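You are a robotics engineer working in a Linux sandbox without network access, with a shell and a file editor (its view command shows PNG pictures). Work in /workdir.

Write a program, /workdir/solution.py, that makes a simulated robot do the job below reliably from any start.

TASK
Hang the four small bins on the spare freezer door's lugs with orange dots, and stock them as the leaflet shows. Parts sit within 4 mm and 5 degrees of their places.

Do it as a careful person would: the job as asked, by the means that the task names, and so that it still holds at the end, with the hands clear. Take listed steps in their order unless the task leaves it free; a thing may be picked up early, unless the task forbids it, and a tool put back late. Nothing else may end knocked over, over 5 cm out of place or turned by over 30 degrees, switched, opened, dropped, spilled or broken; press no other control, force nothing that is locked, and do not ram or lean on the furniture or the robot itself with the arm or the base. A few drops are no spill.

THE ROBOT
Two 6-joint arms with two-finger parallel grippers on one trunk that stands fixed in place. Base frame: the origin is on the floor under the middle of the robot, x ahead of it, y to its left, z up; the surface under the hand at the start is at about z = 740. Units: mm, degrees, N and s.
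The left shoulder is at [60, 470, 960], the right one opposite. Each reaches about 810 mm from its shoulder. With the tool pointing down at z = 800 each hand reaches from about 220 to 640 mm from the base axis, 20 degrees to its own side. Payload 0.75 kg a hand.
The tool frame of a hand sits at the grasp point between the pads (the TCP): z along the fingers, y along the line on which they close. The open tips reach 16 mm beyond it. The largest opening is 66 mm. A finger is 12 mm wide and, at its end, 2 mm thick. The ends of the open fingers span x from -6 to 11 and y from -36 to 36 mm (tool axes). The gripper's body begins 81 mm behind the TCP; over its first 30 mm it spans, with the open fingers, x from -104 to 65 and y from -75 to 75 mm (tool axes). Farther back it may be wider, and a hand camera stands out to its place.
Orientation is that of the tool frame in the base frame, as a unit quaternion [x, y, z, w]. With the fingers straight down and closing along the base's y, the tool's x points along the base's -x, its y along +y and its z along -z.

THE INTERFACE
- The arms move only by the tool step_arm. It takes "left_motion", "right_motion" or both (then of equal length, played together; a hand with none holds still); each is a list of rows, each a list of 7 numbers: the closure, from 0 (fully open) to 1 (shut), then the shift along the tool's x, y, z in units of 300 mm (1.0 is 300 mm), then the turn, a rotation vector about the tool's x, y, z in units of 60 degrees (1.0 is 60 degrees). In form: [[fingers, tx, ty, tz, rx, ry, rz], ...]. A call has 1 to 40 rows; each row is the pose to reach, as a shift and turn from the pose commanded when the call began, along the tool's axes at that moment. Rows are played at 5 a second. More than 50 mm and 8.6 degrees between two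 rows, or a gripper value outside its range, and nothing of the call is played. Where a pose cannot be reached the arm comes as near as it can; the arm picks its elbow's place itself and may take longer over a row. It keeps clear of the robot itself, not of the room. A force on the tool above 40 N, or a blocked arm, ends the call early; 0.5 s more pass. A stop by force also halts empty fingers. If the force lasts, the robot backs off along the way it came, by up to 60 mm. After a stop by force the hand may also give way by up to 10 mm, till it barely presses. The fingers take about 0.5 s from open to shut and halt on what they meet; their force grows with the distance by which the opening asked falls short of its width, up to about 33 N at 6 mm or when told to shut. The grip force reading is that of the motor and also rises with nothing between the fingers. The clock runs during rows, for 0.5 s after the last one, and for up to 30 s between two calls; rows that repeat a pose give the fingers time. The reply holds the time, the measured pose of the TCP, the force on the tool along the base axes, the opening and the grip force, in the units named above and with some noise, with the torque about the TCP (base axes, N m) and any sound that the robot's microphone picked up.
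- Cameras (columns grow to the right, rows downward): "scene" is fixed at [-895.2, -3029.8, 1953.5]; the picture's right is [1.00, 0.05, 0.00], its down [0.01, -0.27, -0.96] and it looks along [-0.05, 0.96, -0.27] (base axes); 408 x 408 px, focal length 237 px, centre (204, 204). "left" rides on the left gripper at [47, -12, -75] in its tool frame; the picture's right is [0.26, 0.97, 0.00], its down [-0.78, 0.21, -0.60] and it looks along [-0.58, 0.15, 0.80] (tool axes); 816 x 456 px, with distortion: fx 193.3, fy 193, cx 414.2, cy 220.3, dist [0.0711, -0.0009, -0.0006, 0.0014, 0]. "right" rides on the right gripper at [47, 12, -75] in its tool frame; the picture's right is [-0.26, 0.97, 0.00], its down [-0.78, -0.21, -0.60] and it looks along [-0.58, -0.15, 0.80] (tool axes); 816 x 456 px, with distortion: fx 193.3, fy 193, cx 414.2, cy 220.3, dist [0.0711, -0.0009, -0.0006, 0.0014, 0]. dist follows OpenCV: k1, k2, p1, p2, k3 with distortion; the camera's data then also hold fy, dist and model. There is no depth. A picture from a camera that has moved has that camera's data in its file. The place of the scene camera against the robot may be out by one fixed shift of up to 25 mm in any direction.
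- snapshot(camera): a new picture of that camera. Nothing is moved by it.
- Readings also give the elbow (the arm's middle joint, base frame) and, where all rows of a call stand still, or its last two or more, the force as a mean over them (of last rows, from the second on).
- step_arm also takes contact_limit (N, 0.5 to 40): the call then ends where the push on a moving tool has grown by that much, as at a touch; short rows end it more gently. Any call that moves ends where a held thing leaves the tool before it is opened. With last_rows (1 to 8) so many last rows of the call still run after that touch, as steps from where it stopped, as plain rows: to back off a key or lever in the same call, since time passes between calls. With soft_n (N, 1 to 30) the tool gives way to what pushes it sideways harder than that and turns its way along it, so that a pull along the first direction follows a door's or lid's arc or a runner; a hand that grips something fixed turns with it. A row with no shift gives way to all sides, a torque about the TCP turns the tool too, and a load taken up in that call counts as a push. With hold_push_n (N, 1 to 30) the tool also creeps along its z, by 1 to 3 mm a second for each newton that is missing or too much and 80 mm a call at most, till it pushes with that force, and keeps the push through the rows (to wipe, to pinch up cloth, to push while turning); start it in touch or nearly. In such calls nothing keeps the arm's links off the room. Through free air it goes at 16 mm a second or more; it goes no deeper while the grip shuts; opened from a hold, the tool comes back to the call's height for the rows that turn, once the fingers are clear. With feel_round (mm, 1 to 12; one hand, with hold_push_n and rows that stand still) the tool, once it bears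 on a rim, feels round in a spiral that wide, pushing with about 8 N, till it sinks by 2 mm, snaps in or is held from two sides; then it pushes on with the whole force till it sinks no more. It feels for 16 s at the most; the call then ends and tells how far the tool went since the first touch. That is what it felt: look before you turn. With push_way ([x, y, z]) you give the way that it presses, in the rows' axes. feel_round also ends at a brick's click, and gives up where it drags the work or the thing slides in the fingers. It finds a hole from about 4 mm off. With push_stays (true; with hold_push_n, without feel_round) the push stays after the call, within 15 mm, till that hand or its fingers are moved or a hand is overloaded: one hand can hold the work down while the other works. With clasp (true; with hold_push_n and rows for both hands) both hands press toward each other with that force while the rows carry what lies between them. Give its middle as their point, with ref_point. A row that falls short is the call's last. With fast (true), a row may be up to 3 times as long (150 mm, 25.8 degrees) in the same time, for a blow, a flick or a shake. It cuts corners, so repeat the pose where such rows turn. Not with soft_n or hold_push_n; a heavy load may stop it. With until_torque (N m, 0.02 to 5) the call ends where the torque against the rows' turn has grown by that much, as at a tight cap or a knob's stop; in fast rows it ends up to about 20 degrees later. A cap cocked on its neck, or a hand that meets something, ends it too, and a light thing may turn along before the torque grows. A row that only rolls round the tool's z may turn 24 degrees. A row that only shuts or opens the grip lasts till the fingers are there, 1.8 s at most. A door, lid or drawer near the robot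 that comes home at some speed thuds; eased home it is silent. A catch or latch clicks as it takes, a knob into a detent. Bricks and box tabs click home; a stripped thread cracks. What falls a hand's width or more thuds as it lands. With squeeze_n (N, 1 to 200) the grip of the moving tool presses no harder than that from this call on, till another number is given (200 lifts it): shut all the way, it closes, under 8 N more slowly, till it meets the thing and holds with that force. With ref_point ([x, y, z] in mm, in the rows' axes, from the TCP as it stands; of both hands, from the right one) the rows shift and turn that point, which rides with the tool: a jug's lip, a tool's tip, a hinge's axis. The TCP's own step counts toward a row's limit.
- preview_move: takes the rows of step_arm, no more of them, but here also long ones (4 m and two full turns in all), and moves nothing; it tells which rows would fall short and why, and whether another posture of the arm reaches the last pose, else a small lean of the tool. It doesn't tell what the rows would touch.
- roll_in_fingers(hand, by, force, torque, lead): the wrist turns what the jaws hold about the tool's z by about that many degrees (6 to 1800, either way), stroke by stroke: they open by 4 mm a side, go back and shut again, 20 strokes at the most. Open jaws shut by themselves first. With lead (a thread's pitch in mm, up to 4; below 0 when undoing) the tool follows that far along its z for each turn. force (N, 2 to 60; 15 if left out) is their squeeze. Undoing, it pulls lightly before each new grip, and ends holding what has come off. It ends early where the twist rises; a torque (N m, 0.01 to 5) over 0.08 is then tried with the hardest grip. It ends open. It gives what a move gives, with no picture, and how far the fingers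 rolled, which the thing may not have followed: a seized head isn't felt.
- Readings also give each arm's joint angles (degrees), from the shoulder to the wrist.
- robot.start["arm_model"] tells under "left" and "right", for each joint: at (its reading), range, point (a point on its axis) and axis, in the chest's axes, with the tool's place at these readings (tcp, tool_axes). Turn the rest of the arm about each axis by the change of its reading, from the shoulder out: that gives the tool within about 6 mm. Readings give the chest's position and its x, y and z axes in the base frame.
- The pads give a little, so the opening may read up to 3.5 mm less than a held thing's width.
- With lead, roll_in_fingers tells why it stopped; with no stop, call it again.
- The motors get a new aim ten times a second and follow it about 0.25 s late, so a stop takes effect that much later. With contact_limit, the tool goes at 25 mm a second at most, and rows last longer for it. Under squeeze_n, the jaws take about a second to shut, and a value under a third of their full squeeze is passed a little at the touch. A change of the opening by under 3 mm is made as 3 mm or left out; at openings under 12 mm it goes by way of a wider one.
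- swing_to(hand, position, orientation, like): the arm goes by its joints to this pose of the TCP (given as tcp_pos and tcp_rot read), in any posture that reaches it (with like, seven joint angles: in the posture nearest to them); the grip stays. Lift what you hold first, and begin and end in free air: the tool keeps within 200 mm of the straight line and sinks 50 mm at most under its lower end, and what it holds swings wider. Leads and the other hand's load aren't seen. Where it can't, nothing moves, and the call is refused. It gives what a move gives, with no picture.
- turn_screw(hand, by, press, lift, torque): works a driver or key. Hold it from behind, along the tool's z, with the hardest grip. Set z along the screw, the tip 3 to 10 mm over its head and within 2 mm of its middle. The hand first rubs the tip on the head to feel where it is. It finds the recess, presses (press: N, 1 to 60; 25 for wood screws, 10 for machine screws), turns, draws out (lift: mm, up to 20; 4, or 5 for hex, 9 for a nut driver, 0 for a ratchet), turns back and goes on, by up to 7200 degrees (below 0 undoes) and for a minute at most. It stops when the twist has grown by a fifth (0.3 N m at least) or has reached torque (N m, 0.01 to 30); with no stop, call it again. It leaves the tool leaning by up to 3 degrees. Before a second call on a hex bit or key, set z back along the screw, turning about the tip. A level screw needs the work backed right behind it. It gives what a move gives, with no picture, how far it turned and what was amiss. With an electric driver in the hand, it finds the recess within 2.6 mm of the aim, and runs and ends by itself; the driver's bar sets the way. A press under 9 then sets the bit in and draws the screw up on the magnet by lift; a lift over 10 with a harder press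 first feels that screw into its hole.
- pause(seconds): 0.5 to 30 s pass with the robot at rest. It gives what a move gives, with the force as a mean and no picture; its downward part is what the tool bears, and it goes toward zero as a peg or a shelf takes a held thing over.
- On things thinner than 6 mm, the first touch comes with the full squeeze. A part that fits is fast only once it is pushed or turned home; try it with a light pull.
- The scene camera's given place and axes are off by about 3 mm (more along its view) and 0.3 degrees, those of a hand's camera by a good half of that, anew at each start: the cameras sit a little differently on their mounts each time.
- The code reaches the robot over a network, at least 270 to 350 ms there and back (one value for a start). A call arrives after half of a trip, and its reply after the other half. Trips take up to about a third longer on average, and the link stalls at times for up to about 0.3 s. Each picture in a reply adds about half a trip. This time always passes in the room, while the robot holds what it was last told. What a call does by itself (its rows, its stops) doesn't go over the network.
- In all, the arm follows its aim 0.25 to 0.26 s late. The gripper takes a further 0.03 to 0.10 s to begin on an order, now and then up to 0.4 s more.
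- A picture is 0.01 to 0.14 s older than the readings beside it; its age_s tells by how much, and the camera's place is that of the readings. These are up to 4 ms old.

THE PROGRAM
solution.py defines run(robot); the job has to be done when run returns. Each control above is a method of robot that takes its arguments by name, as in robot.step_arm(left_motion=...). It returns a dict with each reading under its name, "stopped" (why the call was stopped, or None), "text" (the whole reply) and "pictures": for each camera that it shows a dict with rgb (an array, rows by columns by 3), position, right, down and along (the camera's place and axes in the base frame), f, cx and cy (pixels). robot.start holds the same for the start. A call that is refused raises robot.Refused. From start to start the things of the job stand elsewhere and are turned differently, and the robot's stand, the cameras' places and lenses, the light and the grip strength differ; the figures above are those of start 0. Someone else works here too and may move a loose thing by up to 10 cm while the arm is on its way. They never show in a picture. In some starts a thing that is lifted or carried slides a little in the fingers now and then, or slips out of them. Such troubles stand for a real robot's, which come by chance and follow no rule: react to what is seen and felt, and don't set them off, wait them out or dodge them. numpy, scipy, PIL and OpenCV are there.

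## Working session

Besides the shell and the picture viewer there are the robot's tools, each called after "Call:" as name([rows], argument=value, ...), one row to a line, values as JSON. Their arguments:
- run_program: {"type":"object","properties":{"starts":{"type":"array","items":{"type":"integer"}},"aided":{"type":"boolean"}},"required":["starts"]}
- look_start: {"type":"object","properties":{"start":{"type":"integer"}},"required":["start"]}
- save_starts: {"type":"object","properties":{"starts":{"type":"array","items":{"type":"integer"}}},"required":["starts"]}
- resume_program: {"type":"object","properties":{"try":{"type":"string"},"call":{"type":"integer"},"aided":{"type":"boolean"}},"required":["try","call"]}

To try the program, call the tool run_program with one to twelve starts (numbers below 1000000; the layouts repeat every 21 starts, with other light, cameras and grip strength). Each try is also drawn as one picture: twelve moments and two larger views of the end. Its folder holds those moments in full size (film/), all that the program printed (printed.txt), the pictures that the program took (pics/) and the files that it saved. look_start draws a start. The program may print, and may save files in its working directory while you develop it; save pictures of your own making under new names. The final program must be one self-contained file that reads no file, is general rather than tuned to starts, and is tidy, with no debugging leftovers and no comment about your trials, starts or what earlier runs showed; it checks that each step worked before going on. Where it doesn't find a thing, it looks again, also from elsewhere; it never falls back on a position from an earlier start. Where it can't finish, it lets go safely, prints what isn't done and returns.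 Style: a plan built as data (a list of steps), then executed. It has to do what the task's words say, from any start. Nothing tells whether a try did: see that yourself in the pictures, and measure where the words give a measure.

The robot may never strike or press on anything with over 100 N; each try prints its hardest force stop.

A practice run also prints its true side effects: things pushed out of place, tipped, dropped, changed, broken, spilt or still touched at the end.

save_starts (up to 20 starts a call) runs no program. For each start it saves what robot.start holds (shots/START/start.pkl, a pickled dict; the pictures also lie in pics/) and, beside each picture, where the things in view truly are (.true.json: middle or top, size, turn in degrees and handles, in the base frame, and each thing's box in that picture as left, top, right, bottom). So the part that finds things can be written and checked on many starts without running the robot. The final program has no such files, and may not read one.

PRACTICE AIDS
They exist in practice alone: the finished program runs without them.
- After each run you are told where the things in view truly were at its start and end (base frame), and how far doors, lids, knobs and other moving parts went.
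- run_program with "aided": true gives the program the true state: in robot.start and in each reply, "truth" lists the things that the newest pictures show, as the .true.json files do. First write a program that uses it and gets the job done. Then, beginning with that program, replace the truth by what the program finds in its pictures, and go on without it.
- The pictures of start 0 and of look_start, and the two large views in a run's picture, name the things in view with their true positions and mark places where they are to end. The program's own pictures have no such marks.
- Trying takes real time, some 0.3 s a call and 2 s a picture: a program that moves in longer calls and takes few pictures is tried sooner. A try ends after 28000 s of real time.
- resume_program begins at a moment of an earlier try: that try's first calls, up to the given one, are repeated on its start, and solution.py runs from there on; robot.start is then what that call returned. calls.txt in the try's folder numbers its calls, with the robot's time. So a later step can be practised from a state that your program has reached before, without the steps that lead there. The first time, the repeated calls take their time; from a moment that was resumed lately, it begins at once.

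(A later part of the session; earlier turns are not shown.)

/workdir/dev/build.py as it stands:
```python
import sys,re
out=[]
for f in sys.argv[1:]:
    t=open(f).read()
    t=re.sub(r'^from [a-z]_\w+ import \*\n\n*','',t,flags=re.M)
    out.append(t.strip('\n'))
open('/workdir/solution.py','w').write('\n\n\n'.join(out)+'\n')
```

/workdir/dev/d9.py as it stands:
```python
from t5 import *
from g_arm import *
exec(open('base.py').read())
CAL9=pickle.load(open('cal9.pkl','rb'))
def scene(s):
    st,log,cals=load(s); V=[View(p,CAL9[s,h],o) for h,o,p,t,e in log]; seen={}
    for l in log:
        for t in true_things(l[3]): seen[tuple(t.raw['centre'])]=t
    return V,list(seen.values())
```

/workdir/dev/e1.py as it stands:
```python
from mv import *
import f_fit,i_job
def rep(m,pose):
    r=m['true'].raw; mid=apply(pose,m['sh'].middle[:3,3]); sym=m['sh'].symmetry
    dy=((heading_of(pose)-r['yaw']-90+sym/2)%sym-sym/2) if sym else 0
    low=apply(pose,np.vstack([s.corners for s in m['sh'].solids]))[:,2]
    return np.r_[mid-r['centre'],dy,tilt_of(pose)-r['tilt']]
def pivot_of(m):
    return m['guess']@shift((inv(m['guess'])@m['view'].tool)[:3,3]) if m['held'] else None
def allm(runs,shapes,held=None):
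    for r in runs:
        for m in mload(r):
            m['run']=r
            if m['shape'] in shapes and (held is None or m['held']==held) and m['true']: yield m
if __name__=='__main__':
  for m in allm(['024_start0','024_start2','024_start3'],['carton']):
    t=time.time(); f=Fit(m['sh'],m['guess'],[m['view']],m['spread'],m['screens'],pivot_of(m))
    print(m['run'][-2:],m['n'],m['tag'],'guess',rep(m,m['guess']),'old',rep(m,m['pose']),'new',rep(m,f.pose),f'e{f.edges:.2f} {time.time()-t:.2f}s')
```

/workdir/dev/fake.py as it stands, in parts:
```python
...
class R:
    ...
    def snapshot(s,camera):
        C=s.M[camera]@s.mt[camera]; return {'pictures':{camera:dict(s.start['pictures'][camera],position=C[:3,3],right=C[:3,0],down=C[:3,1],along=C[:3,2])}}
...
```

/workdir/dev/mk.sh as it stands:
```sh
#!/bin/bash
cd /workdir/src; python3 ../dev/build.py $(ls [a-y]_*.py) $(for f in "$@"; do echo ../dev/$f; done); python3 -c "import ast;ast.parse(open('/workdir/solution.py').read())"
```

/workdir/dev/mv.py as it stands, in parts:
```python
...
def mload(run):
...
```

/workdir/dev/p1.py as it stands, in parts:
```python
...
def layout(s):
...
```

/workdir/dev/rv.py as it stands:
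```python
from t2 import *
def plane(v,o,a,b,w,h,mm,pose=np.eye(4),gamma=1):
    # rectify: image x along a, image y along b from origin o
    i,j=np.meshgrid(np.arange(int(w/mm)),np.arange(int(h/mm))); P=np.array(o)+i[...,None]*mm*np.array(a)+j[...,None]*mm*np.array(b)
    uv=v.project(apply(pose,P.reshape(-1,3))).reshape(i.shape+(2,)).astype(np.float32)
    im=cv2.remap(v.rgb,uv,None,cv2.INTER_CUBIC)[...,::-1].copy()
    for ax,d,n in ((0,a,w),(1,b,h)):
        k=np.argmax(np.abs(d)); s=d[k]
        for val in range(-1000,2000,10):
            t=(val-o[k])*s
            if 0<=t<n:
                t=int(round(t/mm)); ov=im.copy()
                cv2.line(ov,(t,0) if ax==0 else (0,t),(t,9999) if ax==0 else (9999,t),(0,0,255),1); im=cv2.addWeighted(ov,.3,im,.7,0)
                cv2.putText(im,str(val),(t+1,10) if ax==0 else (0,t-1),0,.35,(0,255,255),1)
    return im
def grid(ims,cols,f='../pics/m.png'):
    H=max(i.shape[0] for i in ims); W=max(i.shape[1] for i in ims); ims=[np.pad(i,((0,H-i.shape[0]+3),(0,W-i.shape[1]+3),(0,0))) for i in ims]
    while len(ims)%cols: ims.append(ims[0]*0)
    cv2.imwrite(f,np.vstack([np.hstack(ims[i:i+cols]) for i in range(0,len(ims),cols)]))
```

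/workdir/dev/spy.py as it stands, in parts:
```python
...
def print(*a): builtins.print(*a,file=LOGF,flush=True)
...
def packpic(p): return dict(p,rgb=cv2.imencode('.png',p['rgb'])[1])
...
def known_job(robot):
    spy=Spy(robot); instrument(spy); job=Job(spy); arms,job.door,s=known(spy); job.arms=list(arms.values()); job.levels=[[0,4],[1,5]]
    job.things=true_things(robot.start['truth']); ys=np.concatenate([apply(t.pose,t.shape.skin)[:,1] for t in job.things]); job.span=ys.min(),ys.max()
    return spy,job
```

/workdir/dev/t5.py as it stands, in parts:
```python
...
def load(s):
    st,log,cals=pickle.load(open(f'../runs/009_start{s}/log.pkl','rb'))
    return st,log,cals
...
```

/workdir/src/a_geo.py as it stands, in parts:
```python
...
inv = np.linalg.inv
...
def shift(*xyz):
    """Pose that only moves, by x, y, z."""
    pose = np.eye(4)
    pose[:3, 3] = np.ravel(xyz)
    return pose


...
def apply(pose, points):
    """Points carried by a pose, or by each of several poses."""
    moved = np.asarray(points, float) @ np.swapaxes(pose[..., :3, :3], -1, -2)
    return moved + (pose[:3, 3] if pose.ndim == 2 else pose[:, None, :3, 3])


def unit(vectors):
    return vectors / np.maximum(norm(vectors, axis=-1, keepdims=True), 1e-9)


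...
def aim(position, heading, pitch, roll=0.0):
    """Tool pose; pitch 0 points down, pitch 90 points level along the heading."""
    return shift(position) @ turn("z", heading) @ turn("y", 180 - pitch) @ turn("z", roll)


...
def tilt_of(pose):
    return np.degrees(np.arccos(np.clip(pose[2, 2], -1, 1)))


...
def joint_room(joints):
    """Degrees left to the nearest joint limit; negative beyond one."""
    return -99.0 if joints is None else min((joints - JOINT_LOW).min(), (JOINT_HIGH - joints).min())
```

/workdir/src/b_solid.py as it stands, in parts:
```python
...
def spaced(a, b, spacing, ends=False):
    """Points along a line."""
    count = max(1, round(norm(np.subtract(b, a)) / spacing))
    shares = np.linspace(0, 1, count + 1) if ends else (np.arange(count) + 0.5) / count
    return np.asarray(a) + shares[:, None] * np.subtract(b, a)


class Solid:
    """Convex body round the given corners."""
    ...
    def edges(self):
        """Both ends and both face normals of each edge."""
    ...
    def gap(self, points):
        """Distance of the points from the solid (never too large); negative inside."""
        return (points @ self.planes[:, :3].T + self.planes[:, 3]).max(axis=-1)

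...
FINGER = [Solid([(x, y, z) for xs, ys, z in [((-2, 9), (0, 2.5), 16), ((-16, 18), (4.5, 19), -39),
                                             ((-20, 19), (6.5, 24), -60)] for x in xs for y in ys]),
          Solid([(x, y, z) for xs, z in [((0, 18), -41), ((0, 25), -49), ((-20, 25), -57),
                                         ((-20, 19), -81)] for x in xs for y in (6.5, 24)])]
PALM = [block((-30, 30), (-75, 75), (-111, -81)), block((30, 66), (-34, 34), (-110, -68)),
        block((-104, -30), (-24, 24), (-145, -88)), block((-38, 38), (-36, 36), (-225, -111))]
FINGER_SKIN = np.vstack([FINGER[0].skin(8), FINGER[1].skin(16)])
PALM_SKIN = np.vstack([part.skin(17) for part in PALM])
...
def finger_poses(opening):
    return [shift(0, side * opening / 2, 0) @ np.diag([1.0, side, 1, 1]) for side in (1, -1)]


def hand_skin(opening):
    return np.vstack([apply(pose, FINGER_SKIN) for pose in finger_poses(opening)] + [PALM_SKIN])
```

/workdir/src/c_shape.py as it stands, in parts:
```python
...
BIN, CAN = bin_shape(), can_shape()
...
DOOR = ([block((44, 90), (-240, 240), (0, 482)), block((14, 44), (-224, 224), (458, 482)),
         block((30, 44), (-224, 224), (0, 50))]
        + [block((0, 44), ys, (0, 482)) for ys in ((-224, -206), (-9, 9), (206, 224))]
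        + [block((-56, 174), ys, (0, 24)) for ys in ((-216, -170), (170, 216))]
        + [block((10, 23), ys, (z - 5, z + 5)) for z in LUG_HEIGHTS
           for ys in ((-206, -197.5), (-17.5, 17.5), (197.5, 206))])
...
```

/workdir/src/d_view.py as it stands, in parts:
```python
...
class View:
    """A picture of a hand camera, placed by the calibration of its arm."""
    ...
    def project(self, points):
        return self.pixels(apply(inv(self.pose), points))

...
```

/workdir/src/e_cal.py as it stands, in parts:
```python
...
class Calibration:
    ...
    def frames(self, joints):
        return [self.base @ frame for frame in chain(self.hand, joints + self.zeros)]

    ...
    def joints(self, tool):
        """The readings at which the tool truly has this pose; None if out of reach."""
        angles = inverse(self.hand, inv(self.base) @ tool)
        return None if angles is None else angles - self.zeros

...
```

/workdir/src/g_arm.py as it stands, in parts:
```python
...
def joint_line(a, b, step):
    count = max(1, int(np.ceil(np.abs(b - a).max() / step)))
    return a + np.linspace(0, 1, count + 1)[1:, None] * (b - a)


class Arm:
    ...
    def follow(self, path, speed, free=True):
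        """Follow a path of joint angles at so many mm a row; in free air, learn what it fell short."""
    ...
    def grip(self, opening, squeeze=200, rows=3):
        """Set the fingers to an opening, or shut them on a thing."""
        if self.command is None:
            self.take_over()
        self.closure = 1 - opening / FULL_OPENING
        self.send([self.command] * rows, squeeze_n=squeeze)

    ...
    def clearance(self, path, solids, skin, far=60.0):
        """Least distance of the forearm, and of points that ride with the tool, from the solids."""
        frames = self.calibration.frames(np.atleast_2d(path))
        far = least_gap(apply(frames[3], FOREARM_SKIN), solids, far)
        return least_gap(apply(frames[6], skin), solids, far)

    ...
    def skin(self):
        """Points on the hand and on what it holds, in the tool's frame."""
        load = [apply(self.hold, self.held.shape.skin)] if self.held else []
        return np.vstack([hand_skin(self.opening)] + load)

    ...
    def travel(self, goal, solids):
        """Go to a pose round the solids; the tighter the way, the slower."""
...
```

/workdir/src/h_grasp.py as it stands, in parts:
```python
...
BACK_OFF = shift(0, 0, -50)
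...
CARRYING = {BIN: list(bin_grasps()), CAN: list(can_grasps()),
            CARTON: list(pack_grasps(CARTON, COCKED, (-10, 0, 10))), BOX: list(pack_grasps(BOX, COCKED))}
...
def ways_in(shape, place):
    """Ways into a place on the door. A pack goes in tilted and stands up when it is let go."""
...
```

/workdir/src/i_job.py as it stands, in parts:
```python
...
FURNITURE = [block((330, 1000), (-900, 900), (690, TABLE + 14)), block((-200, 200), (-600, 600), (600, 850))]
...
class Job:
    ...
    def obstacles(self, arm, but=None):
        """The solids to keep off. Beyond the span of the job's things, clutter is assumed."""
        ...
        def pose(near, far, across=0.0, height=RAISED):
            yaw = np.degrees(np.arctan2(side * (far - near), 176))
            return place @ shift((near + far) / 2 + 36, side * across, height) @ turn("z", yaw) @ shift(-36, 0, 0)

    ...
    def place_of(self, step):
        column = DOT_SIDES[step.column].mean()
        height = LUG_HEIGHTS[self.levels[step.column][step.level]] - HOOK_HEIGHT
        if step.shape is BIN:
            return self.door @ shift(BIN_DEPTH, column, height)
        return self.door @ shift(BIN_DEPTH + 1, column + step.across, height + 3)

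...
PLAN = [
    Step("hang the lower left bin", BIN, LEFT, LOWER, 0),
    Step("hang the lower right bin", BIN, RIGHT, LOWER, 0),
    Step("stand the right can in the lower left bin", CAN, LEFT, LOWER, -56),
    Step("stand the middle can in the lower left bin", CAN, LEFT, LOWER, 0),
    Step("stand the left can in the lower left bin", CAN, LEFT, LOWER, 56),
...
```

```bash
cd /workdir/runs; for s in 2 3 12; do echo == $s; grep -v '^  *File\|^    [a-z~^ ]\|settle [0-5]\| pick true' 024_start$s/log.txt | cut -c1-130 | sed '/right carton/,$d'; done
```

```text
== 2
hang the lower left bin t0
  move left v-0.4 from[503. 239.] hd0 tcp[-17. -87.  58.] z[ 0.6  0.  -0.8] x[0.8 0.  0.6]
 15 carry true[578. 224. 842.] yaw0 tilt1/4 err[ 0.9  0.8 -0.9] dyaw0.1 tilt1.6 e0.83 c0.73 n64 op2.3
 23 hang true[622. 224. 842.] yaw0 tilt2/6 err[ 0.3 -0.1 -1.4] dyaw-0.1 tilt1.8 e0.71 c0.76 n58 op2.3
 30 let_go true[627. 222. 822.] yaw0 tilt2/3 err[-0.7 -0.  -0.5] dyaw-0.0 tilt0.0 e0.64 c0.88 n131 op12.3
hang the lower right bin t70
  move left v-6.3 from[397. 239.] hd0 tcp[-17.  87.  58.] z[ 0.6  0.  -0.8] x[0.8 0.  0.6]
 43 carry true[577.  10. 887.] yaw0 tilt0/1 err[ 0.1 -0.3 -1.1] dyaw-0.1 tilt0.3 e0.74 c0.87 n102 op2.3
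 48 hang true[622.   9. 889.] yaw0 tilt0/1 err[-0.1  0.3 -1.2] dyaw0.2 tilt0.4 e0.68 c0.86 n84 op2.3
 59 let_go true[628.   8. 867.] yaw0 tilt0/0 err[ 0.5  0.4 -1.1] dyaw0.0 tilt0.0 e0.76 c0.88 n126 op12.3
stand the right can in the lower left bin t145
  move left v10.3 from[399.  35.] hd-100 tcp[-5.  0. 88.] z[ 0.8  0.  -0.6] x[-0.6  0.  -0.8]
 70 carry true[565. 167. 943.] yaw30 tilt0/0 err[ 0.2 -0.4  0. ] dyaw0.0 tilt1.6 e0.81 c0.82 n40 op48.6
   settle 6 tries miss 2.3 [ 0.8  1.7 -0.4] bias [ 0.  -0.3 -0.2  0.4 -0.3 -0.1]
 84 let_go true[630. 167. 845.] yaw30 tilt2/2 err[ 0.4 -0.9 -1. ] dyaw0.0 tilt0.0 e0.79 c0.86 n77 op56.6
stand the middle can in the lower left bin t212
  move left v0.6 from[399. -49.] hd-75 tcp[-7.  0. 86.] z[ 0.9  0.  -0.3] x[-0.3  0.  -0.9]
   settle 6 tries miss 2.2 [ 0.   0.3 -2.1] bias [-0.  -0.1  0.1 -0.2  0.1  0.1]
 101 carry true[570. 224. 947.] yaw40 tilt0/1 err[0.1 0.1 1.3] dyaw0.0 tilt1.0 e0.82 c0.82 n41 op48.8
 111 let_go true[629. 222. 845.] yaw39 tilt2/2 err[ 0.3 -0.9 -0.4] dyaw0.0 tilt0.0 e0.61 c0.69 n54 op56.7
stand the left can in the lower left bin t281
  move right v14.1 from[ 624. -194.] hd1 tcp[ 0.  0. 90.] z[ 0.3  0.  -0.9] x[-0.9  0.  -0.3]
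   settle 6 tries miss 1.4 [-0.9 -0.9 -0.5] bias [-0.   0.2 -0.1  0.2  0.2  0. ]
 129 carry true[399.  34. 821.] yaw33 tilt0/1 err[0.3 0.4 0.1] dyaw0.0 tilt0.4 e0.85 c0.77 n66 op48.8
 134 let_go true[400.  37. 793.] yaw32 tilt0/0 err[ 0.8  0.8 -0.8] dyaw0.0 tilt0.0 e0.86 c0.75 n84 op56.8
  move left v4.6 from[401.  38.] hd-109 tcp[-7.  0. 86.] z[ 0.9  0.  -0.3] x[-0.3  0.  -0.9]
 149 carry true[502. 237. 821.] yaw-8 tilt0/0 err[-0.3 -0.7  0.5] dyaw0.0 tilt0.5 e0.88 c0.81 n43 op48.8
 156 let_go true[504. 238. 793.] yaw-8 tilt0/0 err[-0.7 -0.8  0.4] dyaw0.0 tilt0.0 e0.90 c0.86 n56 op56.8
  move left v-7.5 from[503. 237.] hd69 tcp[ -3.   0. 101.] z[ 0.6  0.  -0.8] x[-0.8  0.  -0.6]
 167 carry true[569. 280. 945.] yaw-87 tilt1/0 err[0.3 0.1 0.2] dyaw0.0 tilt0.1 e0.85 c0.84 n77 op48.5
   settle 6 tries miss 6.7 [-1.1 -5.3  0.9] bias [-1.  -0.2 -0.  -0.2 -0.6 -0.3]
   settle 6 tries miss 3.1 [-1.4 -1.9 -0.2] bias [-1.9 -0.1 -0.1 -0.3 -0.3 -0. ]
   settle 6 tries miss 2.5 [ 0.4 -2.3 -0. ] bias [-2.   0.2 -0.2 -0.1 -0.1 -0.4]
 192 let_go true[626. 277. 845.] yaw89 tilt2/1 err[-0.3  0.1 -1.1] dyaw0.0 tilt0.0 e0.77 c0.80 n91 op56.6
== 3
hang the lower left bin t0
  move left v-0.4 from[503. 239.] hd0 tcp[-17. -87.  58.] z[ 0.6  0.  -0.8] x[0.8 0.  0.6]
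 13 carry true[578. 224. 844.] yaw0 tilt1/2 err[-0.   0.7 -0.5] dyaw0.6 tilt0.2 e0.69 c0.80 n56 op2.5
 18 hang true[622. 222. 842.] yaw0 tilt2/3 err[ 0.9 -0.2 -0.6] dyaw-0.1 tilt2.4 e0.59 c0.78 n44 op2.5
 24 let_go true[627. 221. 822.] yaw0 tilt2/3 err[-0.9 -0.6 -0.7] dyaw0.1 tilt0.0 e0.62 c0.85 n119 op12.5
hang the lower right bin t58
  move left v-5.7 from[397. 239.] hd0 tcp[-17.  87.  58.] z[ 0.6  0.  -0.8] x[0.8 0.  0.6]
 37 carry true[576.  10. 885.] yaw0 tilt1/1 err[ 0.5 -0.2 -0.1] dyaw0.0 tilt0.3 e0.63 c0.84 n92 op2.5
 45 hang true[622.  10. 884.] yaw0 tilt1/2 err[ 0.2  0.1 -0.2] dyaw-0.3 tilt0.6 e0.62 c0.80 n74 op2.5
 52 let_go true[628.   8. 867.] yaw0 tilt0/0 err[ 0.3  0.1 -0.6] dyaw-0.1 tilt0.0 e0.80 c0.88 n118 op12.5
stand the right can in the lower left bin t127
  move left v8.6 from[416.  29.] hd-79 tcp[-5.  0. 88.] z[ 0.8  0.  -0.6] x[-0.6  0.  -0.8]
 66 carry true[568. 170. 940.] yaw51 tilt1/1 err[ 0.3 -0.2  0.8] dyaw0.0 tilt2.2 e0.81 c0.82 n39 op48.5
 80 let_go true[630. 164. 845.] yaw50 tilt2/2 err[-0.4 -0.8 -0.6] dyaw0.0 tilt0.0 e0.78 c0.85 n88 op56.5
stand the middle can in the lower left bin t201
  move left v1.2 from[391. -63.] hd-64 tcp[-3.  0. 89.] z[ 0.6  0.  -0.8] x[-0.8  0.  -0.6]
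 95 carry true[569. 226. 947.] yaw41 tilt0/1 err[0.4 0.2 0.9] dyaw0.0 tilt0.4 e0.82 c0.83 n50 op49.0
 108 let_go true[630. 222. 845.] yaw41 tilt2/2 err[ 0.4 -0.6 -1.1] dyaw0.0 tilt0.0 e0.83 c0.82 n92 op57.0
stand the left can in the lower left bin t272
  move left v-4.8 from[ 376. -161.] hd-42 tcp[ -3.   0. 101.] z[ 0.6  0.  -0.8] x[-0.8  0.  -0.6]
   settle 6 tries miss 3.6 [ 0.7 -1.5  3.2] bias [-0.   0.2  0.3 -0.  -0.5  0.1]
 124 carry true[569. 279. 943.] yaw-90 tilt1/1 err[-0.9 -0.4  0.5] dyaw0.0 tilt0.6 e0.82 c0.81 n73 op48.2
   settle 6 tries miss 2.4 [-0.1  0.1 -6.9] bias [ 0.1 -0.3 -0.4 -0.2  0.3 -0.1]
 146 let_go true[628. 277. 845.] yaw-89 tilt2/2 err[-0.8  1.1 -1.2] dyaw0.0 tilt0.0 e0.79 c0.73 n70 op57.4
== 12
hang the lower left bin t0
  move left v-0.3 from[499. 229.] hd0 tcp[-17. -87.  58.] z[ 0.6  0.  -0.8] x[0.8 0.  0.6]
 17 carry true[578. 223. 845.] yaw0 tilt1/2 err[ 0.2  0.8 -0.9] dyaw-0.0 tilt1.2 e0.80 c0.53 n63 op2.3
 25 hang true[625. 221. 848.] yaw0 tilt1/3 err[ 0.   0.8 -0.5] dyaw-0.0 tilt1.7 e0.68 c0.70 n55 op2.3
 32 let_go true[628. 221. 822.] yaw0 tilt1/2 err[-1.2  0.4 -0.2] dyaw-0.1 tilt0.0 e0.69 c0.81 n126 op12.2
hang the lower right bin t75
  move left v-5.7 from[393. 230.] hd0 tcp[-17.  87.  58.] z[ 0.6  0.  -0.8] x[0.8 0.  0.6]
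 47 carry true[576.   9. 886.] yaw0 tilt0/1 err[ 0.5  0.3 -0.6] dyaw-0.0 tilt0.3 e0.66 c0.62 n94 op2.3
 54 hang true[623.   9. 892.] yaw0 tilt0/1 err[-1.   0.6 -0.5] dyaw0.6 tilt0.2 e0.62 c0.81 n76 op2.3
 64 let_go true[628.   7. 867.] yaw0 tilt0/0 err[ 0.   0.6 -0.8] dyaw-0.2 tilt0.0 e0.78 c0.69 n126 op12.2
stand the right can in the lower left bin t155
  move left v10.3 from[400.  16.] hd-98 tcp[-5.  0. 88.] z[ 0.8  0.  -0.6] x[-0.6  0.  -0.8]
 79 carry true[569. 167. 945.] yaw-29 tilt0/1 err[-0.2  0.1 -0.3] dyaw0.0 tilt1.6 e0.70 c0.82 n40 op48.7
 93 let_go true[630. 166. 845.] yaw-29 tilt2/2 err[-0.8 -0.9 -0.8] dyaw0.0 tilt0.0 e0.81 c0.86 n70 op56.8
stand the middle can in the lower left bin t231
  move left v0.3 from[382. -78.] hd-80 tcp[-7.  0. 86.] z[ 0.9  0.  -0.3] x[-0.3  0.  -0.9]
 104 carry true[570. 223. 948.] yaw41 tilt0/0 err[-1.   0.1  0.6] dyaw0.0 tilt0.5 e0.84 c0.79 n42 op48.4
 117 let_go true[628. 221. 845.] yaw40 tilt2/2 err[-0.  -0.9 -0.7] dyaw0.0 tilt0.0 e0.60 c0.70 n54 op57.4
stand the left can in the lower left bin t295
  move right v14.1 from[ 633. -237.] hd-4 tcp[ 2.  0. 89.] z[ 0.2  0.  -1. ] x[-1.   0.  -0.2]
   settle 6 tries miss 2.6 [-0.4  0.4 -2.5] bias [-0.1  0.1  0.5  0.  -0.4  0. ]
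 136 carry true[400.  13. 822.] yaw-50 tilt1/0 err[-0.1  0.3 -0.2] dyaw0.0 tilt0.5 e0.69 c0.63 n60 op48.7
 141 let_go true[400.  16. 793.] yaw-49 tilt0/0 err[ 1.   0.2 -1.3] dyaw0.0 tilt0.0 e0.82 c0.63 n76 op56.5
Traceback (most recent call last):
<run_path>.Trouble: no arm can bring a can to its place
```

```bash
cd /workdir/dev; cat > p5.py <<'E'
from p1 import *
s=int(sys.argv[1]); job=layout(s); 
def put(i,shape):
    t=[x for x in job.things if x.shape is shape and x.place is None][0]; t.pose=job.place_of(PLAN[i]); t.place=PLAN[i]
k=int(sys.argv[2])
for i in map(int,sys.argv[3].split(',')): put(i,PLAN[i].shape)
place=job.place_of(PLAN[k]); ways=ways_in(CAN,place)
for arm in job.arms:
  solids=job.obstacles(arm); print(arm.hand,'      ',' '.join(f'{h:7d}' for h in range(-80,81,10)))
  for g in CARRYING[CAN]:
    pitch=round(180-tilt_of(g.pose))
    if g.pose[2,0]>0 or pitch<20: continue
    row=[]
    for h in range(-80,81,10):
        w=ways[h//10]; tools=[p@g.pose for p in w.poses[::-1]]; tools.append(tools[0]@BACK_OFF)
        js=[arm.calibration.joints(t) for t in tools]; jr=min(map(joint_room,js))
        row.append('       ' if jr<-3 else f'{arm.clearance(np.array(js),solids,hand_skin(57),15):3.0f}/{jr:3.0f}')
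    if ''.join(row).strip(): print(f'z{g.pose[2,3]:3.0f} p{pitch}',' '.join(row))
E
python3 p5.py 0 4 0,1,2,3
```

```text
left            -80     -70     -60     -50     -40     -30     -20     -10       0      10      20      30      40      50      60      70      80
z 90 p20         -23/  6 -22/ 15 -20/ 20 -23/ 24 -23/ 25 -22/ 25 -23/ 25 -23/ 24 -23/ 22 -22/ 17 -22/  9                                        
z 90 p30 -21/ 13 -22/ 22 -15/ 25  -9/ 28  -9/ 29  -9/ 27  -9/ 26  -7/ 26  -6/ 30  -7/ 28  -9/ 26  -9/ 23  -8/ 17                                
z 89 p40 -20/ 19 -18/ 24  -9/ 27  -9/ 26  -9/ 18  -8/ 12  -5/  8  -4/ 10  -6/ 16  -8/ 24 -10/ 28  -9/ 25  -9/ 20  -4/ 13                        
z 88 p50 -17/ 18  -9/ 24  -9/ 28  -8/ 22  -9/ 11  -7/  1          -4/ -2  -5/  8  -8/ 19 -12/ 29 -12/ 25 -11/ 20  -8/ 14                        
z 88 p60  -9/ 17  -9/ 22  -9/ 27  -9/ 24  -8/ 12  -4/  0          -3/ -1  -5/ 10  -8/ 22 -12/ 28 -15/ 24 -14/ 18 -12/ 12 -11/ -1                
z 86 p70  -9/ 14  -9/ 20  -9/ 24  -9/ 28  -9/ 18  -4/  8          -3/  3  -4/ 15  -8/ 26 -12/ 25 -19/ 21 -19/ 16 -18/  9                        
z102 p20         -23/ -2 -22/ 11 -20/ 17 -23/ 21 -23/ 23 -22/ 24 -23/ 24 -23/ 22 -23/ 18 -22/ 13 -22/  3                                        
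z102 p30 -21/  9 -22/ 21 -15/ 26  -9/ 28  -9/ 30  -9/ 29  -9/ 27  -7/ 28  -3/ 31  -7/ 29  -9/ 27  -9/ 23  -8/ 13                                
z101 p40 -20/ 20 -18/ 24  -9/ 28  -9/ 28  -9/ 19  -8/ 13  -5/ 10  -3/ 12  -4/ 17  -5/ 25  -5/ 29  -3/ 26  -2/ 21   2/  9                        
z100 p50 -17/ 19  -9/ 25  -9/ 29  -8/ 23  -9/ 12  -7/  1          -3/ -1  -4/  9  -5/ 20  -5/ 30  -5/ 26  -4/ 21  -0/ 15                        
z100 p60  -9/ 18  -9/ 24  -9/ 28  -9/ 24  -8/ 13  -4/  0          -2/ -1  -4/ 10  -7/ 21  -7/ 29  -7/ 25  -4/ 20  -4/ 13                        
z 98 p70  -9/ 15  -9/ 21  -9/ 26  -9/ 29  -9/ 18  -4/  7          -2/  4  -4/ 15  -7/ 26 -10/ 27  -8/ 23  -8/ 17  -7/ 10                        
right            -80     -70     -60     -50     -40     -30     -20     -10       0      10      20      30      40      50      60      70      80
```

```bash
cd /workdir/dev; python3 p5.py 0 4 0,1,2; python3 p5.py 0 3 0,1,2,4; python3 p5.py 0 2 0,1
```

```text
left            -80     -70     -60     -50     -40     -30     -20     -10       0      10      20      30      40      50      60      70      80
z 90 p20         -23/  6 -22/ 15 -20/ 20 -23/ 24 -23/ 25 -22/ 25 -23/ 25 -23/ 24 -23/ 22 -22/ 17 -22/  9                                        
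z 90 p30 -21/ 13 -22/ 22 -15/ 25  -9/ 28  -9/ 29  -9/ 27  -9/ 26  -7/ 26  -3/ 30  -7/ 28  -9/ 26  -9/ 23  -8/ 17                                
z 89 p40 -20/ 19 -18/ 24  -9/ 27  -9/ 26  -9/ 18  -8/ 12  -5/  8   0/ 10   2/ 16   5/ 24   5/ 28   4/ 25   8/ 20   5/ 13                        
z 88 p50 -17/ 18  -9/ 24  -9/ 28  -8/ 22  -9/ 11  -7/  1           1/ -2   2/  8   5/ 19   9/ 29  12/ 25   8/ 20   8/ 14                        
z 88 p60  -9/ 17  -9/ 22  -9/ 27  -9/ 24  -8/ 12  -4/  0           1/ -1   2/ 10   5/ 22   9/ 28  12/ 24   4/ 18   1/ 12  -4/ -1                
z 86 p70  -9/ 14  -9/ 20  -9/ 24  -9/ 28  -9/ 18  -4/  8           2/  3   2/ 15   5/ 26   9/ 25  11/ 21  -4/ 16 -12/  9                        
z102 p20         -23/ -2 -22/ 11 -20/ 17 -23/ 21 -23/ 23 -22/ 24 -23/ 24 -23/ 22 -23/ 18 -22/ 13 -22/  3                                        
z102 p30 -21/  9 -22/ 21 -15/ 26  -9/ 28  -9/ 30  -9/ 29  -9/ 27  -7/ 28  -3/ 31  -7/ 29  -9/ 27  -9/ 23  -8/ 13                                
z101 p40 -20/ 20 -18/ 24  -9/ 28  -9/ 28  -9/ 19  -8/ 13  -5/ 10   0/ 12   3/ 17   5/ 25   7/ 29   7/ 26   9/ 21   5/  9                        
z100 p50 -17/ 19  -9/ 25  -9/ 29  -8/ 23  -9/ 12  -7/  1           2/ -1   4/  9   5/ 20   9/ 30  12/ 26  14/ 21  13/ 15                        
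z100 p60  -9/ 18  -9/ 24  -9/ 28  -9/ 24  -8/ 13  -4/  0           2/ -1   5/ 10   5/ 21   9/ 29  12/ 25   8/ 20   8/ 13                        
z 98 p70  -9/ 15  -9/ 21  -9/ 26  -9/ 29  -9/ 18  -4/  7           3/  4   4/ 15   5/ 26   9/ 27  12/ 23  -0/ 17  -0/ 10                        
right            -80     -70     -60     -50     -40     -30     -20     -10       0      10      20      30      40      50      60      70      80
left            -80     -70     -60     -50     -40     -30     -20     -10       0      10      20      30      40      50      60      70      80
z 90 p20                         -20/  6 -23/ 11 -23/ 13 -22/ 14 -23/ 12 -23/  8 -23/ -1                                                        
z 90 p30 -23/ -3 -22/ 16 -15/ 22  -8/ 24  -8/ 26  -9/ 27  -9/ 27  -7/ 26  -6/ 25  -7/ 23  -9/ 19  -9/  6                                        
z 89 p40 -23/ 16 -18/ 21  -9/ 25  -9/ 24  -9/ 17  -9/ 12 -10/ 11  -8/ 15  -6/ 22  -8/ 26 -10/ 23  -9/ 18  -9/  4                                
z 88 p50 -23/ 17 -13/ 22  -9/ 26  -8/ 18 -11/  7 -12/ -3          -8/  4  -5/ 14  -8/ 25 -12/ 24 -12/ 19 -11/ 12                                
z 88 p60 -22/ 16  -9/ 21 -11/ 26 -12/ 18 -14/  6                  -8/  4  -5/ 16  -8/ 26 -12/ 23 -15/ 18 -14/ 11                                
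z 86 p70 -20/ 13 -12/ 19 -16/ 23 -18/ 23 -19/ 12 -19/  1          -8/  9  -4/ 20  -8/ 25 -12/ 20 -19/ 15 -19/  8 -18/ -3                        
z102 p20                         -20/ -2 -23/  6 -23/  9 -22/  9 -23/  7 -23/  2                                                                
z102 p30         -22/ 12 -15/ 22  -8/ 25  -8/ 27  -9/ 28  -9/ 28  -7/ 27  -3/ 26  -7/ 23  -9/ 15  -9/ -1                                        
z101 p40 -23/ 15 -18/ 22  -9/ 26  -9/ 26  -2/ 18  -3/ 14  -5/ 13  -5/ 17  -4/ 23  -5/ 27  -5/ 24  -3/ 19                                        
z100 p50 -23/ 18 -13/ 23  -9/ 27  -7/ 18  -4/  8  -5/ -1          -5/  5  -4/ 15  -5/ 26  -5/ 25  -5/ 20  -4/ 13                                
z100 p60 -22/ 17  -9/ 23  -8/ 27  -9/ 18  -4/  6                  -7/  4  -4/ 16  -7/ 26  -7/ 24  -7/ 19  -4/ 12                                
z 98 p70 -20/ 15  -9/ 20  -9/ 25  -7/ 22  -8/ 11  -8/  1          -7/  8  -4/ 19  -7/ 26 -10/ 22  -8/ 17  -8/  9  -8/ -2                        
right            -80     -70     -60     -50     -40     -30     -20     -10       0      10      20      30      40      50      60      70      80
left            -80     -70     -60     -50     -40     -30     -20     -10       0      10      20      30      40      50      60      70      80
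z 90 p30                 -15/ 11  -7/ 18  -8/ 21  -9/ 22  -9/ 21  -7/ 20  -3/ 14  -7/  2                                                        
z 89 p40 -23/  5 -18/ 18  -7/ 22   5/ 24   8/ 18   3/ 15   4/ 16   4/ 21   1/ 23  -0/ 19  -5/ 13                                                
z 88 p50 -23/ 14 -13/ 19   0/ 24  13/ 14  13/  4  11/ -3   9/  1   4/ 10   1/ 21  -0/ 21  -2/ 16  -7/  9                                        
z 88 p60 -22/ 13  -8/ 19   1/ 23   7/ 12  10/ -0           9/ -2   4/  9   2/ 20   1/ 21  -1/ 16  -4/  9                                        
z 86 p70 -20/ 11  -8/ 17  -3/ 22  -3/ 16   5/  6           9/  2   4/ 13   2/ 23   1/ 19  -2/ 14  -5/  7                                        
z102 p30                 -15/  6  -7/ 15  -8/ 19  -9/ 21  -9/ 20  -7/ 17  -3/ 10                                                                
z101 p40 -23/ -1 -18/ 18  -7/ 22   5/ 25   9/ 19   7/ 17   6/ 18   4/ 23   3/ 24  -0/ 20  -5/  9                                                
z100 p50 -23/ 15 -13/ 20   0/ 25  13/ 15  13/  5  11/ -1   9/  2   4/ 11   4/ 22   2/ 22  -2/ 17  -7/  5                                        
z100 p60 -22/ 15  -8/ 20   1/ 25  13/ 13  14/  0           9/ -2   4/  9   5/ 20   2/ 22  -0/ 17  -4/ 10                                        
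z 98 p70 -20/ 13  -8/ 19   1/ 23   3/ 16   7/  5           9/  1   4/ 12   4/ 24   2/ 21  -0/ 15  -5/  8                                        
right            -80     -70     -60     -50     -40     -30     -20     -10       0      10      20      30      40      50      60      70      80
```

```bash
cd /workdir/dev; cat > e4.py <<'E'
from e1 import *
for run,n in (('024_start2',167),('024_start0',121),('024_start3',124)):
    m=[m for m in mload(run) if m['n']==n][0]; v=m['view']; T=v.tool; print(run,v.joints,T[:3,3],T[:3,2]*10,T[:3,0]*10)
    T=shift(60,0,0)@T; door=m['door']
    for name,pts in (('fing',hand_skin(48.5)[:2*len(FINGER_SKIN)]),('palm',PALM_SKIN)):
        P=apply(inv(door)@T,pts); g=np.array([s.gap(P) for s in DOOR]); i,j=np.unravel_index(g.argmin(),g.shape); print('  ',name,g.min().round(1),i,pts[j],P[j])
    fr=v.calibration.frames(v.calibration.joints(T)); print('  ',[apply(inv(door),f[:3,3]).round() for f in fr])
E
python3 e4.py; sed -n '165,180p' ../runs/024_start2/calls.txt | cut -c1-200; ls ../runs/024_start2/film
```

```text
024_start2 [ 24.6  14.   93.1 -18.5  36.1  25. ] [564.5 280.7 997.5] [ 6.4 -1.1 -7.6] [-7.5  1.2 -6.5]
   fing 2.6 5 [-13.   39.7 -27.2] [ -2.6 205.2 286.6]
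   palm 8.9 31 [ -91.7   24.  -107. ] [  3.1 188.6 398.4]
   [array([-572.,  354.,  221.]), array([-572.,  354.,  221.]), array([-403.,  292.,  469.]), array([-220.,  221.,  429.]), array([-129.,  186.,  410.]), array([-129.,  186.,  410.]), array([ -1., 165., 258.])]
024_start0 [ 24.3  15.7  90.6 -21.4  41.1  40. ] [566.7 280.5 995.1] [ 6.5 -0.1 -7.6] [-7.6 -0.2 -6.5]
   fing 3.8 5 [-11.   37.4 -19.4] [ -3.8 202.2 276.3]
   palm 6.3 31 [-104.    24.  -116.5] [  4.7 191.2 410.8]
   [array([-576.,  353.,  218.]), array([-576.,  353.,  218.]), array([-401.,  279.,  458.]), array([-219.,  204.,  424.]), array([-128.,  166.,  407.]), array([-128.,  166.,  407.]), array([  1., 165., 255.])]
024_start3 [ 35.3  33.4  61.6 -42.1  82.4  90.1] [567.6 277.5 999.7] [ 4.2  5.1 -7.6] [-4.8 -5.9 -6.6]
   fing 14.3 0 [ -3.  -27.9  12.1] [ 29.7 151.7 252.7]
   palm 3.8 0 [-30. -75. -81.] [ 40.2  90.8 340.9]
   [array([-562.,  356.,  219.]), array([-562.,  356.,  219.]), array([-335.,  216.,  370.]), array([-166.,  113.,  397.]), array([-82.,  61., 410.]), array([-82.,  61., 410.]), array([  2., 162., 260.])]
165 434.8 s step_arm
166 441.3 s step_arm
167 441.7 s snapshot
168 446.2 s step_arm
169 448.1 s step_arm
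170 450.1 s step_arm
171 452.0 s step_arm
172 453.8 s step_arm
173 455.8 s step_arm
174 457.7 s step_arm
175 461.1 s step_arm
176 463.2 s step_arm
177 465.0 s step_arm
178 467.1 s step_arm
179 468.9 s step_arm
180 470.8 s step_arm
00_0s.png
01_31s.png
02_56s.png
03_86s.png
04_120s.png
05_158s.png
06_193s.png
07_242s.png
08_309s.png
09_397s.png
10_498s.png
11_600s.png
```

```bash
cd /workdir/dev; cat > q2.py <<'E'
from p1 import *
job=layout(0); L,R=job.arms
# left hand poses and right camera poses
for roll in (-90,-45,0,45,90,135,180):
    T=aim((400,60,1030),-60,75,roll); j=L.calibration.joints(T); print(roll,j,joint_room(j))
def cam(eye,at,up):
    z=unit(np.subtract(at,eye)); x=unit(np.cross(z,up)); C=shift(eye); C[:3,:3]=np.c_[x,np.cross(z,x),z]; return C@inv(R.calibration.eye)
for eye in [(270,20,1120),(300,-20,1150),(250,0,1030),(280,-40,1080)]:
  for up in [(0,0,1),(0,0,-1),(0,1,0),(0,-1,0)]:
    T=cam(eye,(375,105,1045),up); j=R.calibration.joints(T); R.joints=j
    if joint_room(j)>0:
        L.joints=L.calibration.joints(aim((400,60,1030),-60,75,0)); print(eye,up,j,T[:3,3],R.clearance(j,L.solids()+FURNITURE,hand_skin(66)))
E
python3 q2.py
```

```text
-90 [ 44.9   7.  117.2 141.1  23.5 -57.5] 11.549369661096769
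-45 [  44.9    7.   117.2  141.1   23.5 -102.5] 11.549369661096769
0 [  44.9    7.   117.2  141.1   23.5 -147.5] 11.549369661096769
45 [ 44.9   7.  117.2 141.1  23.5 167.5] 0.47130313742763974
90 [ 44.9   7.  117.2 141.1  23.5 122.5] 11.549369661096769
135 [ 44.9   7.  117.2 141.1  23.5  77.5] 11.549369661096769
180 [ 44.9   7.  117.2 141.1  23.5  32.5] 11.549369661096769
(270, 20, 1120) (0, 0, 1) [  74.    23.9   97.2 -133.1   51.2  -54. ] [ 332.9   71.  1081.6] -30.858920443985085
(270, 20, 1120) (0, 0, -1) [ 67.1  44.2  22.2 -11.2  91.8  10.8] [ 328.6   67.4 1071.6] -10.374582954148707
(270, 20, 1120) (0, 1, 0) [ 59.2  15.5  97.  126.6  17.6 -21.8] [ 328.2   74.  1078.4] -12.018775040180913
(270, 20, 1120) (0, -1, 0) [ 78.5  50.4  23.  -54.   93.6 -35. ] [ 333.4   64.4 1074.8] -8.268806540341444
(300, -20, 1150) (0, 1, 0) [ 51.3  13.9  97.5 108.4  35.   12.3] [ 335.    46.4 1101. ] 10.938831727509523
(300, -20, 1150) (0, -1, 0) [ 71.1  35.1  38.5 -30.3  86.  -39.5] [ 339.7   38.1 1094.5] 19.182626945107927
(250, 0, 1030) (0, 0, 1) [  71.5   44.4   93.3 -157.    93.8  -35.5] [ 317.8   56.9 1043.9] -11.744828069376297
(250, 0, 1030) (0, 0, -1) [ 73.   18.3  89.1 -58.7  32.9  57.8] [ 318.6   57.6 1032.4] 0.4616682447352787
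(250, 0, 1030) (0, 1, 0) [ 58.4  20.7 107.9 153.1  43.6 -90.8] [ 314.5   61.7 1037.7] -0.3763953024122202
(250, 0, 1030) (0, -1, 0) [  82.9   41.8   73.6 -100.7   83.7   11.4] [ 321.8   52.9 1038.6] 2.0764342432851777
(280, -40, 1080) (0, 0, -1) [63.6 15.5 79.9 -6.7 43.1 -4.9] [ 327.4   32.4 1056.7] 12.638863418757978
(280, -40, 1080) (0, 1, 0) [ 48.8  19.3 103.3 120.7  52.2 -38.2] [ 323.6   36.6 1063.9] 14.998814648400412
(280, -40, 1080) (0, -1, 0) [ 77.7  20.7  87.5 -79.   54.9   0.9] [ 332.5   30.  1060.7] 17.202950409907658
```

```bash
cd /workdir/dev; cat > ex12.py <<'E'
def run(robot):
    spy,job=known_job(robot); L,R=job.arms; out=[]
    def cam(eye,at,up):
        z=unit(np.subtract(at,eye)); x=unit(np.cross(z,up)); C=shift(eye); C[:3,:3]=np.c_[x,np.cross(z,x),z]; return C@inv(R.calibration.eye)
    try:
        L.grip(48); L.travel(aim((410,80,1030),-60,75,0),job.obstacles(L))
        R.travel(cam((255,-60,1080),(345,55,1000),(0,0,-1)),job.obstacles(R))
        for roll in (0,-45,-90,-135,-180,-225,-270):
            L.follow(joint_line(L.joints,L.calibration.joints(aim((410,80,1030),-60,75,roll)),4),25); sn=robot.snapshot(camera='right')
            out.append((packpic(sn['pictures']['right']),R.calibration.__dict__,R.opening,L.tool,L.opening,L.calibration.frames(L.joints)))
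    except Exception: print(traceback.format_exc()[-600:])
    pickle.dump(out,open('hand.pkl','wb')); builtins.print(open('log.txt').read())
E
./mk.sh base.py spy.py ex12.py
```

```text
(no output)
```

Call:
run_program(starts=[3], aided=true)

```text
start 3: the program ran to its end; ended at 50 s after 20 calls; force stops 0; side effects: none; picture: runs/026_start3/film.png
truly, at the start (base frame, mm): small door bin middle [397.0, 451.0, 774.0], turned -90.0 degrees; small door bin middle [397.0, 239.0, 774.0], turned -90.0 degrees; small door bin middle [503.0, 451.0, 774.0], turned -90.0 degrees; small door bin middle [503.0, 239.0, 774.0], turned -90.0 degrees; peach nectar can middle [416.0, 29.0, 793.0], turned 111.0 degrees; peach nectar can middle [391.0, -63.0, 793.0], turned -84.0 degrees; peach nectar can middle [376.0, -161.0, 793.0], turned -92.0 degrees; lemon ice carton middle [395.0, -247.0, 790.0], turned -86.0 degrees; lemon ice carton middle [488.0, -201.0, 790.0], turned 5.0 degrees; freeze pop box middle [491.0, -46.0, 793.0], turned -87.0 degrees; blue t-shirt middle [490.0, -495.0, 779.0], its own corners (two of the hem, then the upper outer ends) [[409.0, -490.0, 746.0], [485.0, -472.0, 745.0], [506.0, -593.0, 745.0], [429.0, -422.0, 747.0]], the middle of its top edge [582.0, -548.0, 746.0], 17% lying open; white tub middle [481.0, -505.0, 777.0], turned -90.0 degrees
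truly, at the end (base frame, mm): small door bin middle [397.0, 451.0, 774.0], turned -90.0 degrees; small door bin middle [397.0, 239.0, 774.0], turned -90.0 degrees; small door bin middle [503.0, 451.0, 774.0], turned -90.0 degrees; small door bin middle [503.0, 239.0, 774.0], turned -90.0 degrees; peach nectar can middle [416.0, 29.0, 793.0], turned 111.0 degrees; peach nectar can middle [391.0, -63.0, 793.0], turned -84.0 degrees; peach nectar can middle [376.0, -161.0, 793.0], turned -92.0 degrees; lemon ice carton middle [395.0, -247.0, 790.0], turned -86.0 degrees; lemon ice carton middle [488.0, -201.0, 790.0], turned 5.0 degrees; freeze pop box middle [491.0, -46.0, 793.0], turned -87.0 degrees; spare freezer door middle [685.0, 116.0, 981.0], turned -90.0 degrees; stock tray middle [445.0, -118.0, 747.0], turned -89.0 degrees; bin tray middle [451.0, 345.0, 747.0], turned -90.0 degrees
```

```bash
cd /workdir/dev; cat > z4.py <<'E'
from mv import *
out=pickle.load(open('../runs/026_start3/hand.pkl','rb')); ims=[]
for i in map(int,sys.argv[1:]):
    pic,cd,op,T,lop,fr=out[i]; c=object.__new__(Calibration); c.__dict__.update(cd); v=View(dict(pic,rgb=cv2.imdecode(pic['rgb'],1)),c,op); k=3
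    im=cv2.resize((255*(v.rgb/255)**.55).astype(np.uint8)[...,::-1],None,fx=k,fy=k,interpolation=cv2.INTER_CUBIC)
    for P,parts,col in [(T@p,FINGER,(0,255,0)) for p in finger_poses(lop)]+[(T,PALM,(0,0,255))]:
        for s in parts:
            for a,b,_,_ in s.edges():
                px=v.project(apply(P,spaced(a,b,4,True))); cv2.polylines(im,[((px+.5)*k-.5).round().astype(np.int32)],False,col,1,cv2.LINE_AA)
    x,y=(v.project(apply(T,(-15,0,-85)))*k).astype(int); im=cv2.copyMakeBorder(im,400,400,400,400,0); ims.append(im[y+70:y+730,x:x+800])
grid(ims,2)
E
python3 z4.py 0 2 4 6
```

```text
(no output)
```

View /workdir/pics/m.png

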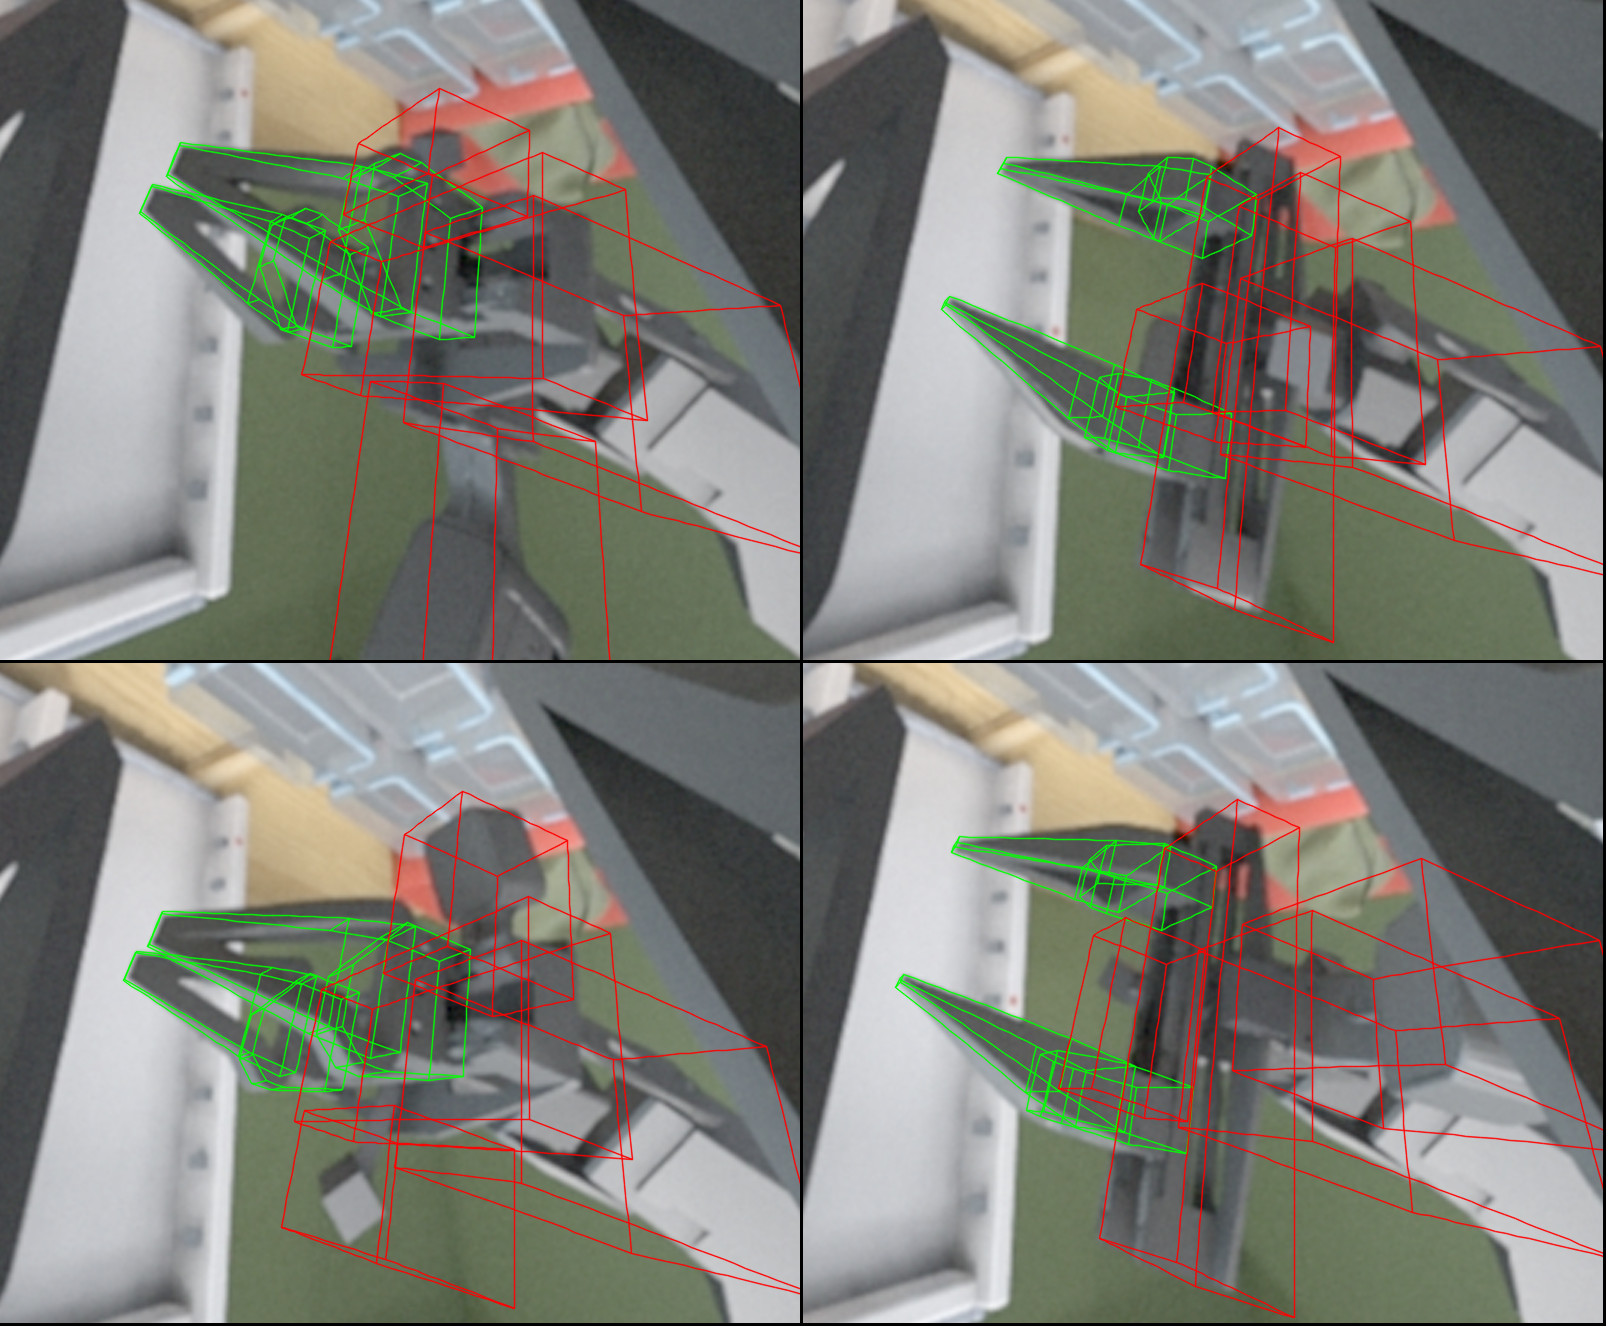

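```bash
cd /workdir/dev; cat > z5.py <<'E'
from mv import *
out=pickle.load(open('../runs/026_start3/hand.pkl','rb')); ims=[]
F=[Solid([(x, y, z) for xs, ys, z in [((-2, 9), (0, 2.5), 16), ((-20, 18), (4.5, 24), -39),
                                             ((-22, 19), (6.5, 27), -60),((-22, 19), (6.5, 27), -81)] for x in xs for y in ys])]
for i in map(int,sys.argv[1:]):
    pic,cd,op,T,lop,fr=out[i]; c=object.__new__(Calibration); c.__dict__.update(cd); v=View(dict(pic,rgb=cv2.imdecode(pic['rgb'],1)),c,op); k=5
    im=cv2.resize((255*(v.rgb/255)**.55).astype(np.uint8)[...,::-1],None,fx=k,fy=k,interpolation=cv2.INTER_CUBIC)
    for P in [T@p for p in finger_poses(lop)]:
        for s,col in ((F[0],(0,255,255)),(Solid(np.vstack([f.corners for f in FINGER[:1]])),(0,255,0))):
            px=((v.project(apply(P,s.skin(3)))+.5)*k-.5).round().astype(np.int32); cv2.polylines(im,[cv2.convexHull(px)],True,col,1,cv2.LINE_AA)
    x,y=(v.project(apply(T,(0,0,-35)))*k).astype(int); ims.append(im[y-280:y+320,x-300:x+260])
grid(ims,3)
E
python3 z5.py 0 1 2 3 5 6
```

```text
(no output)
```

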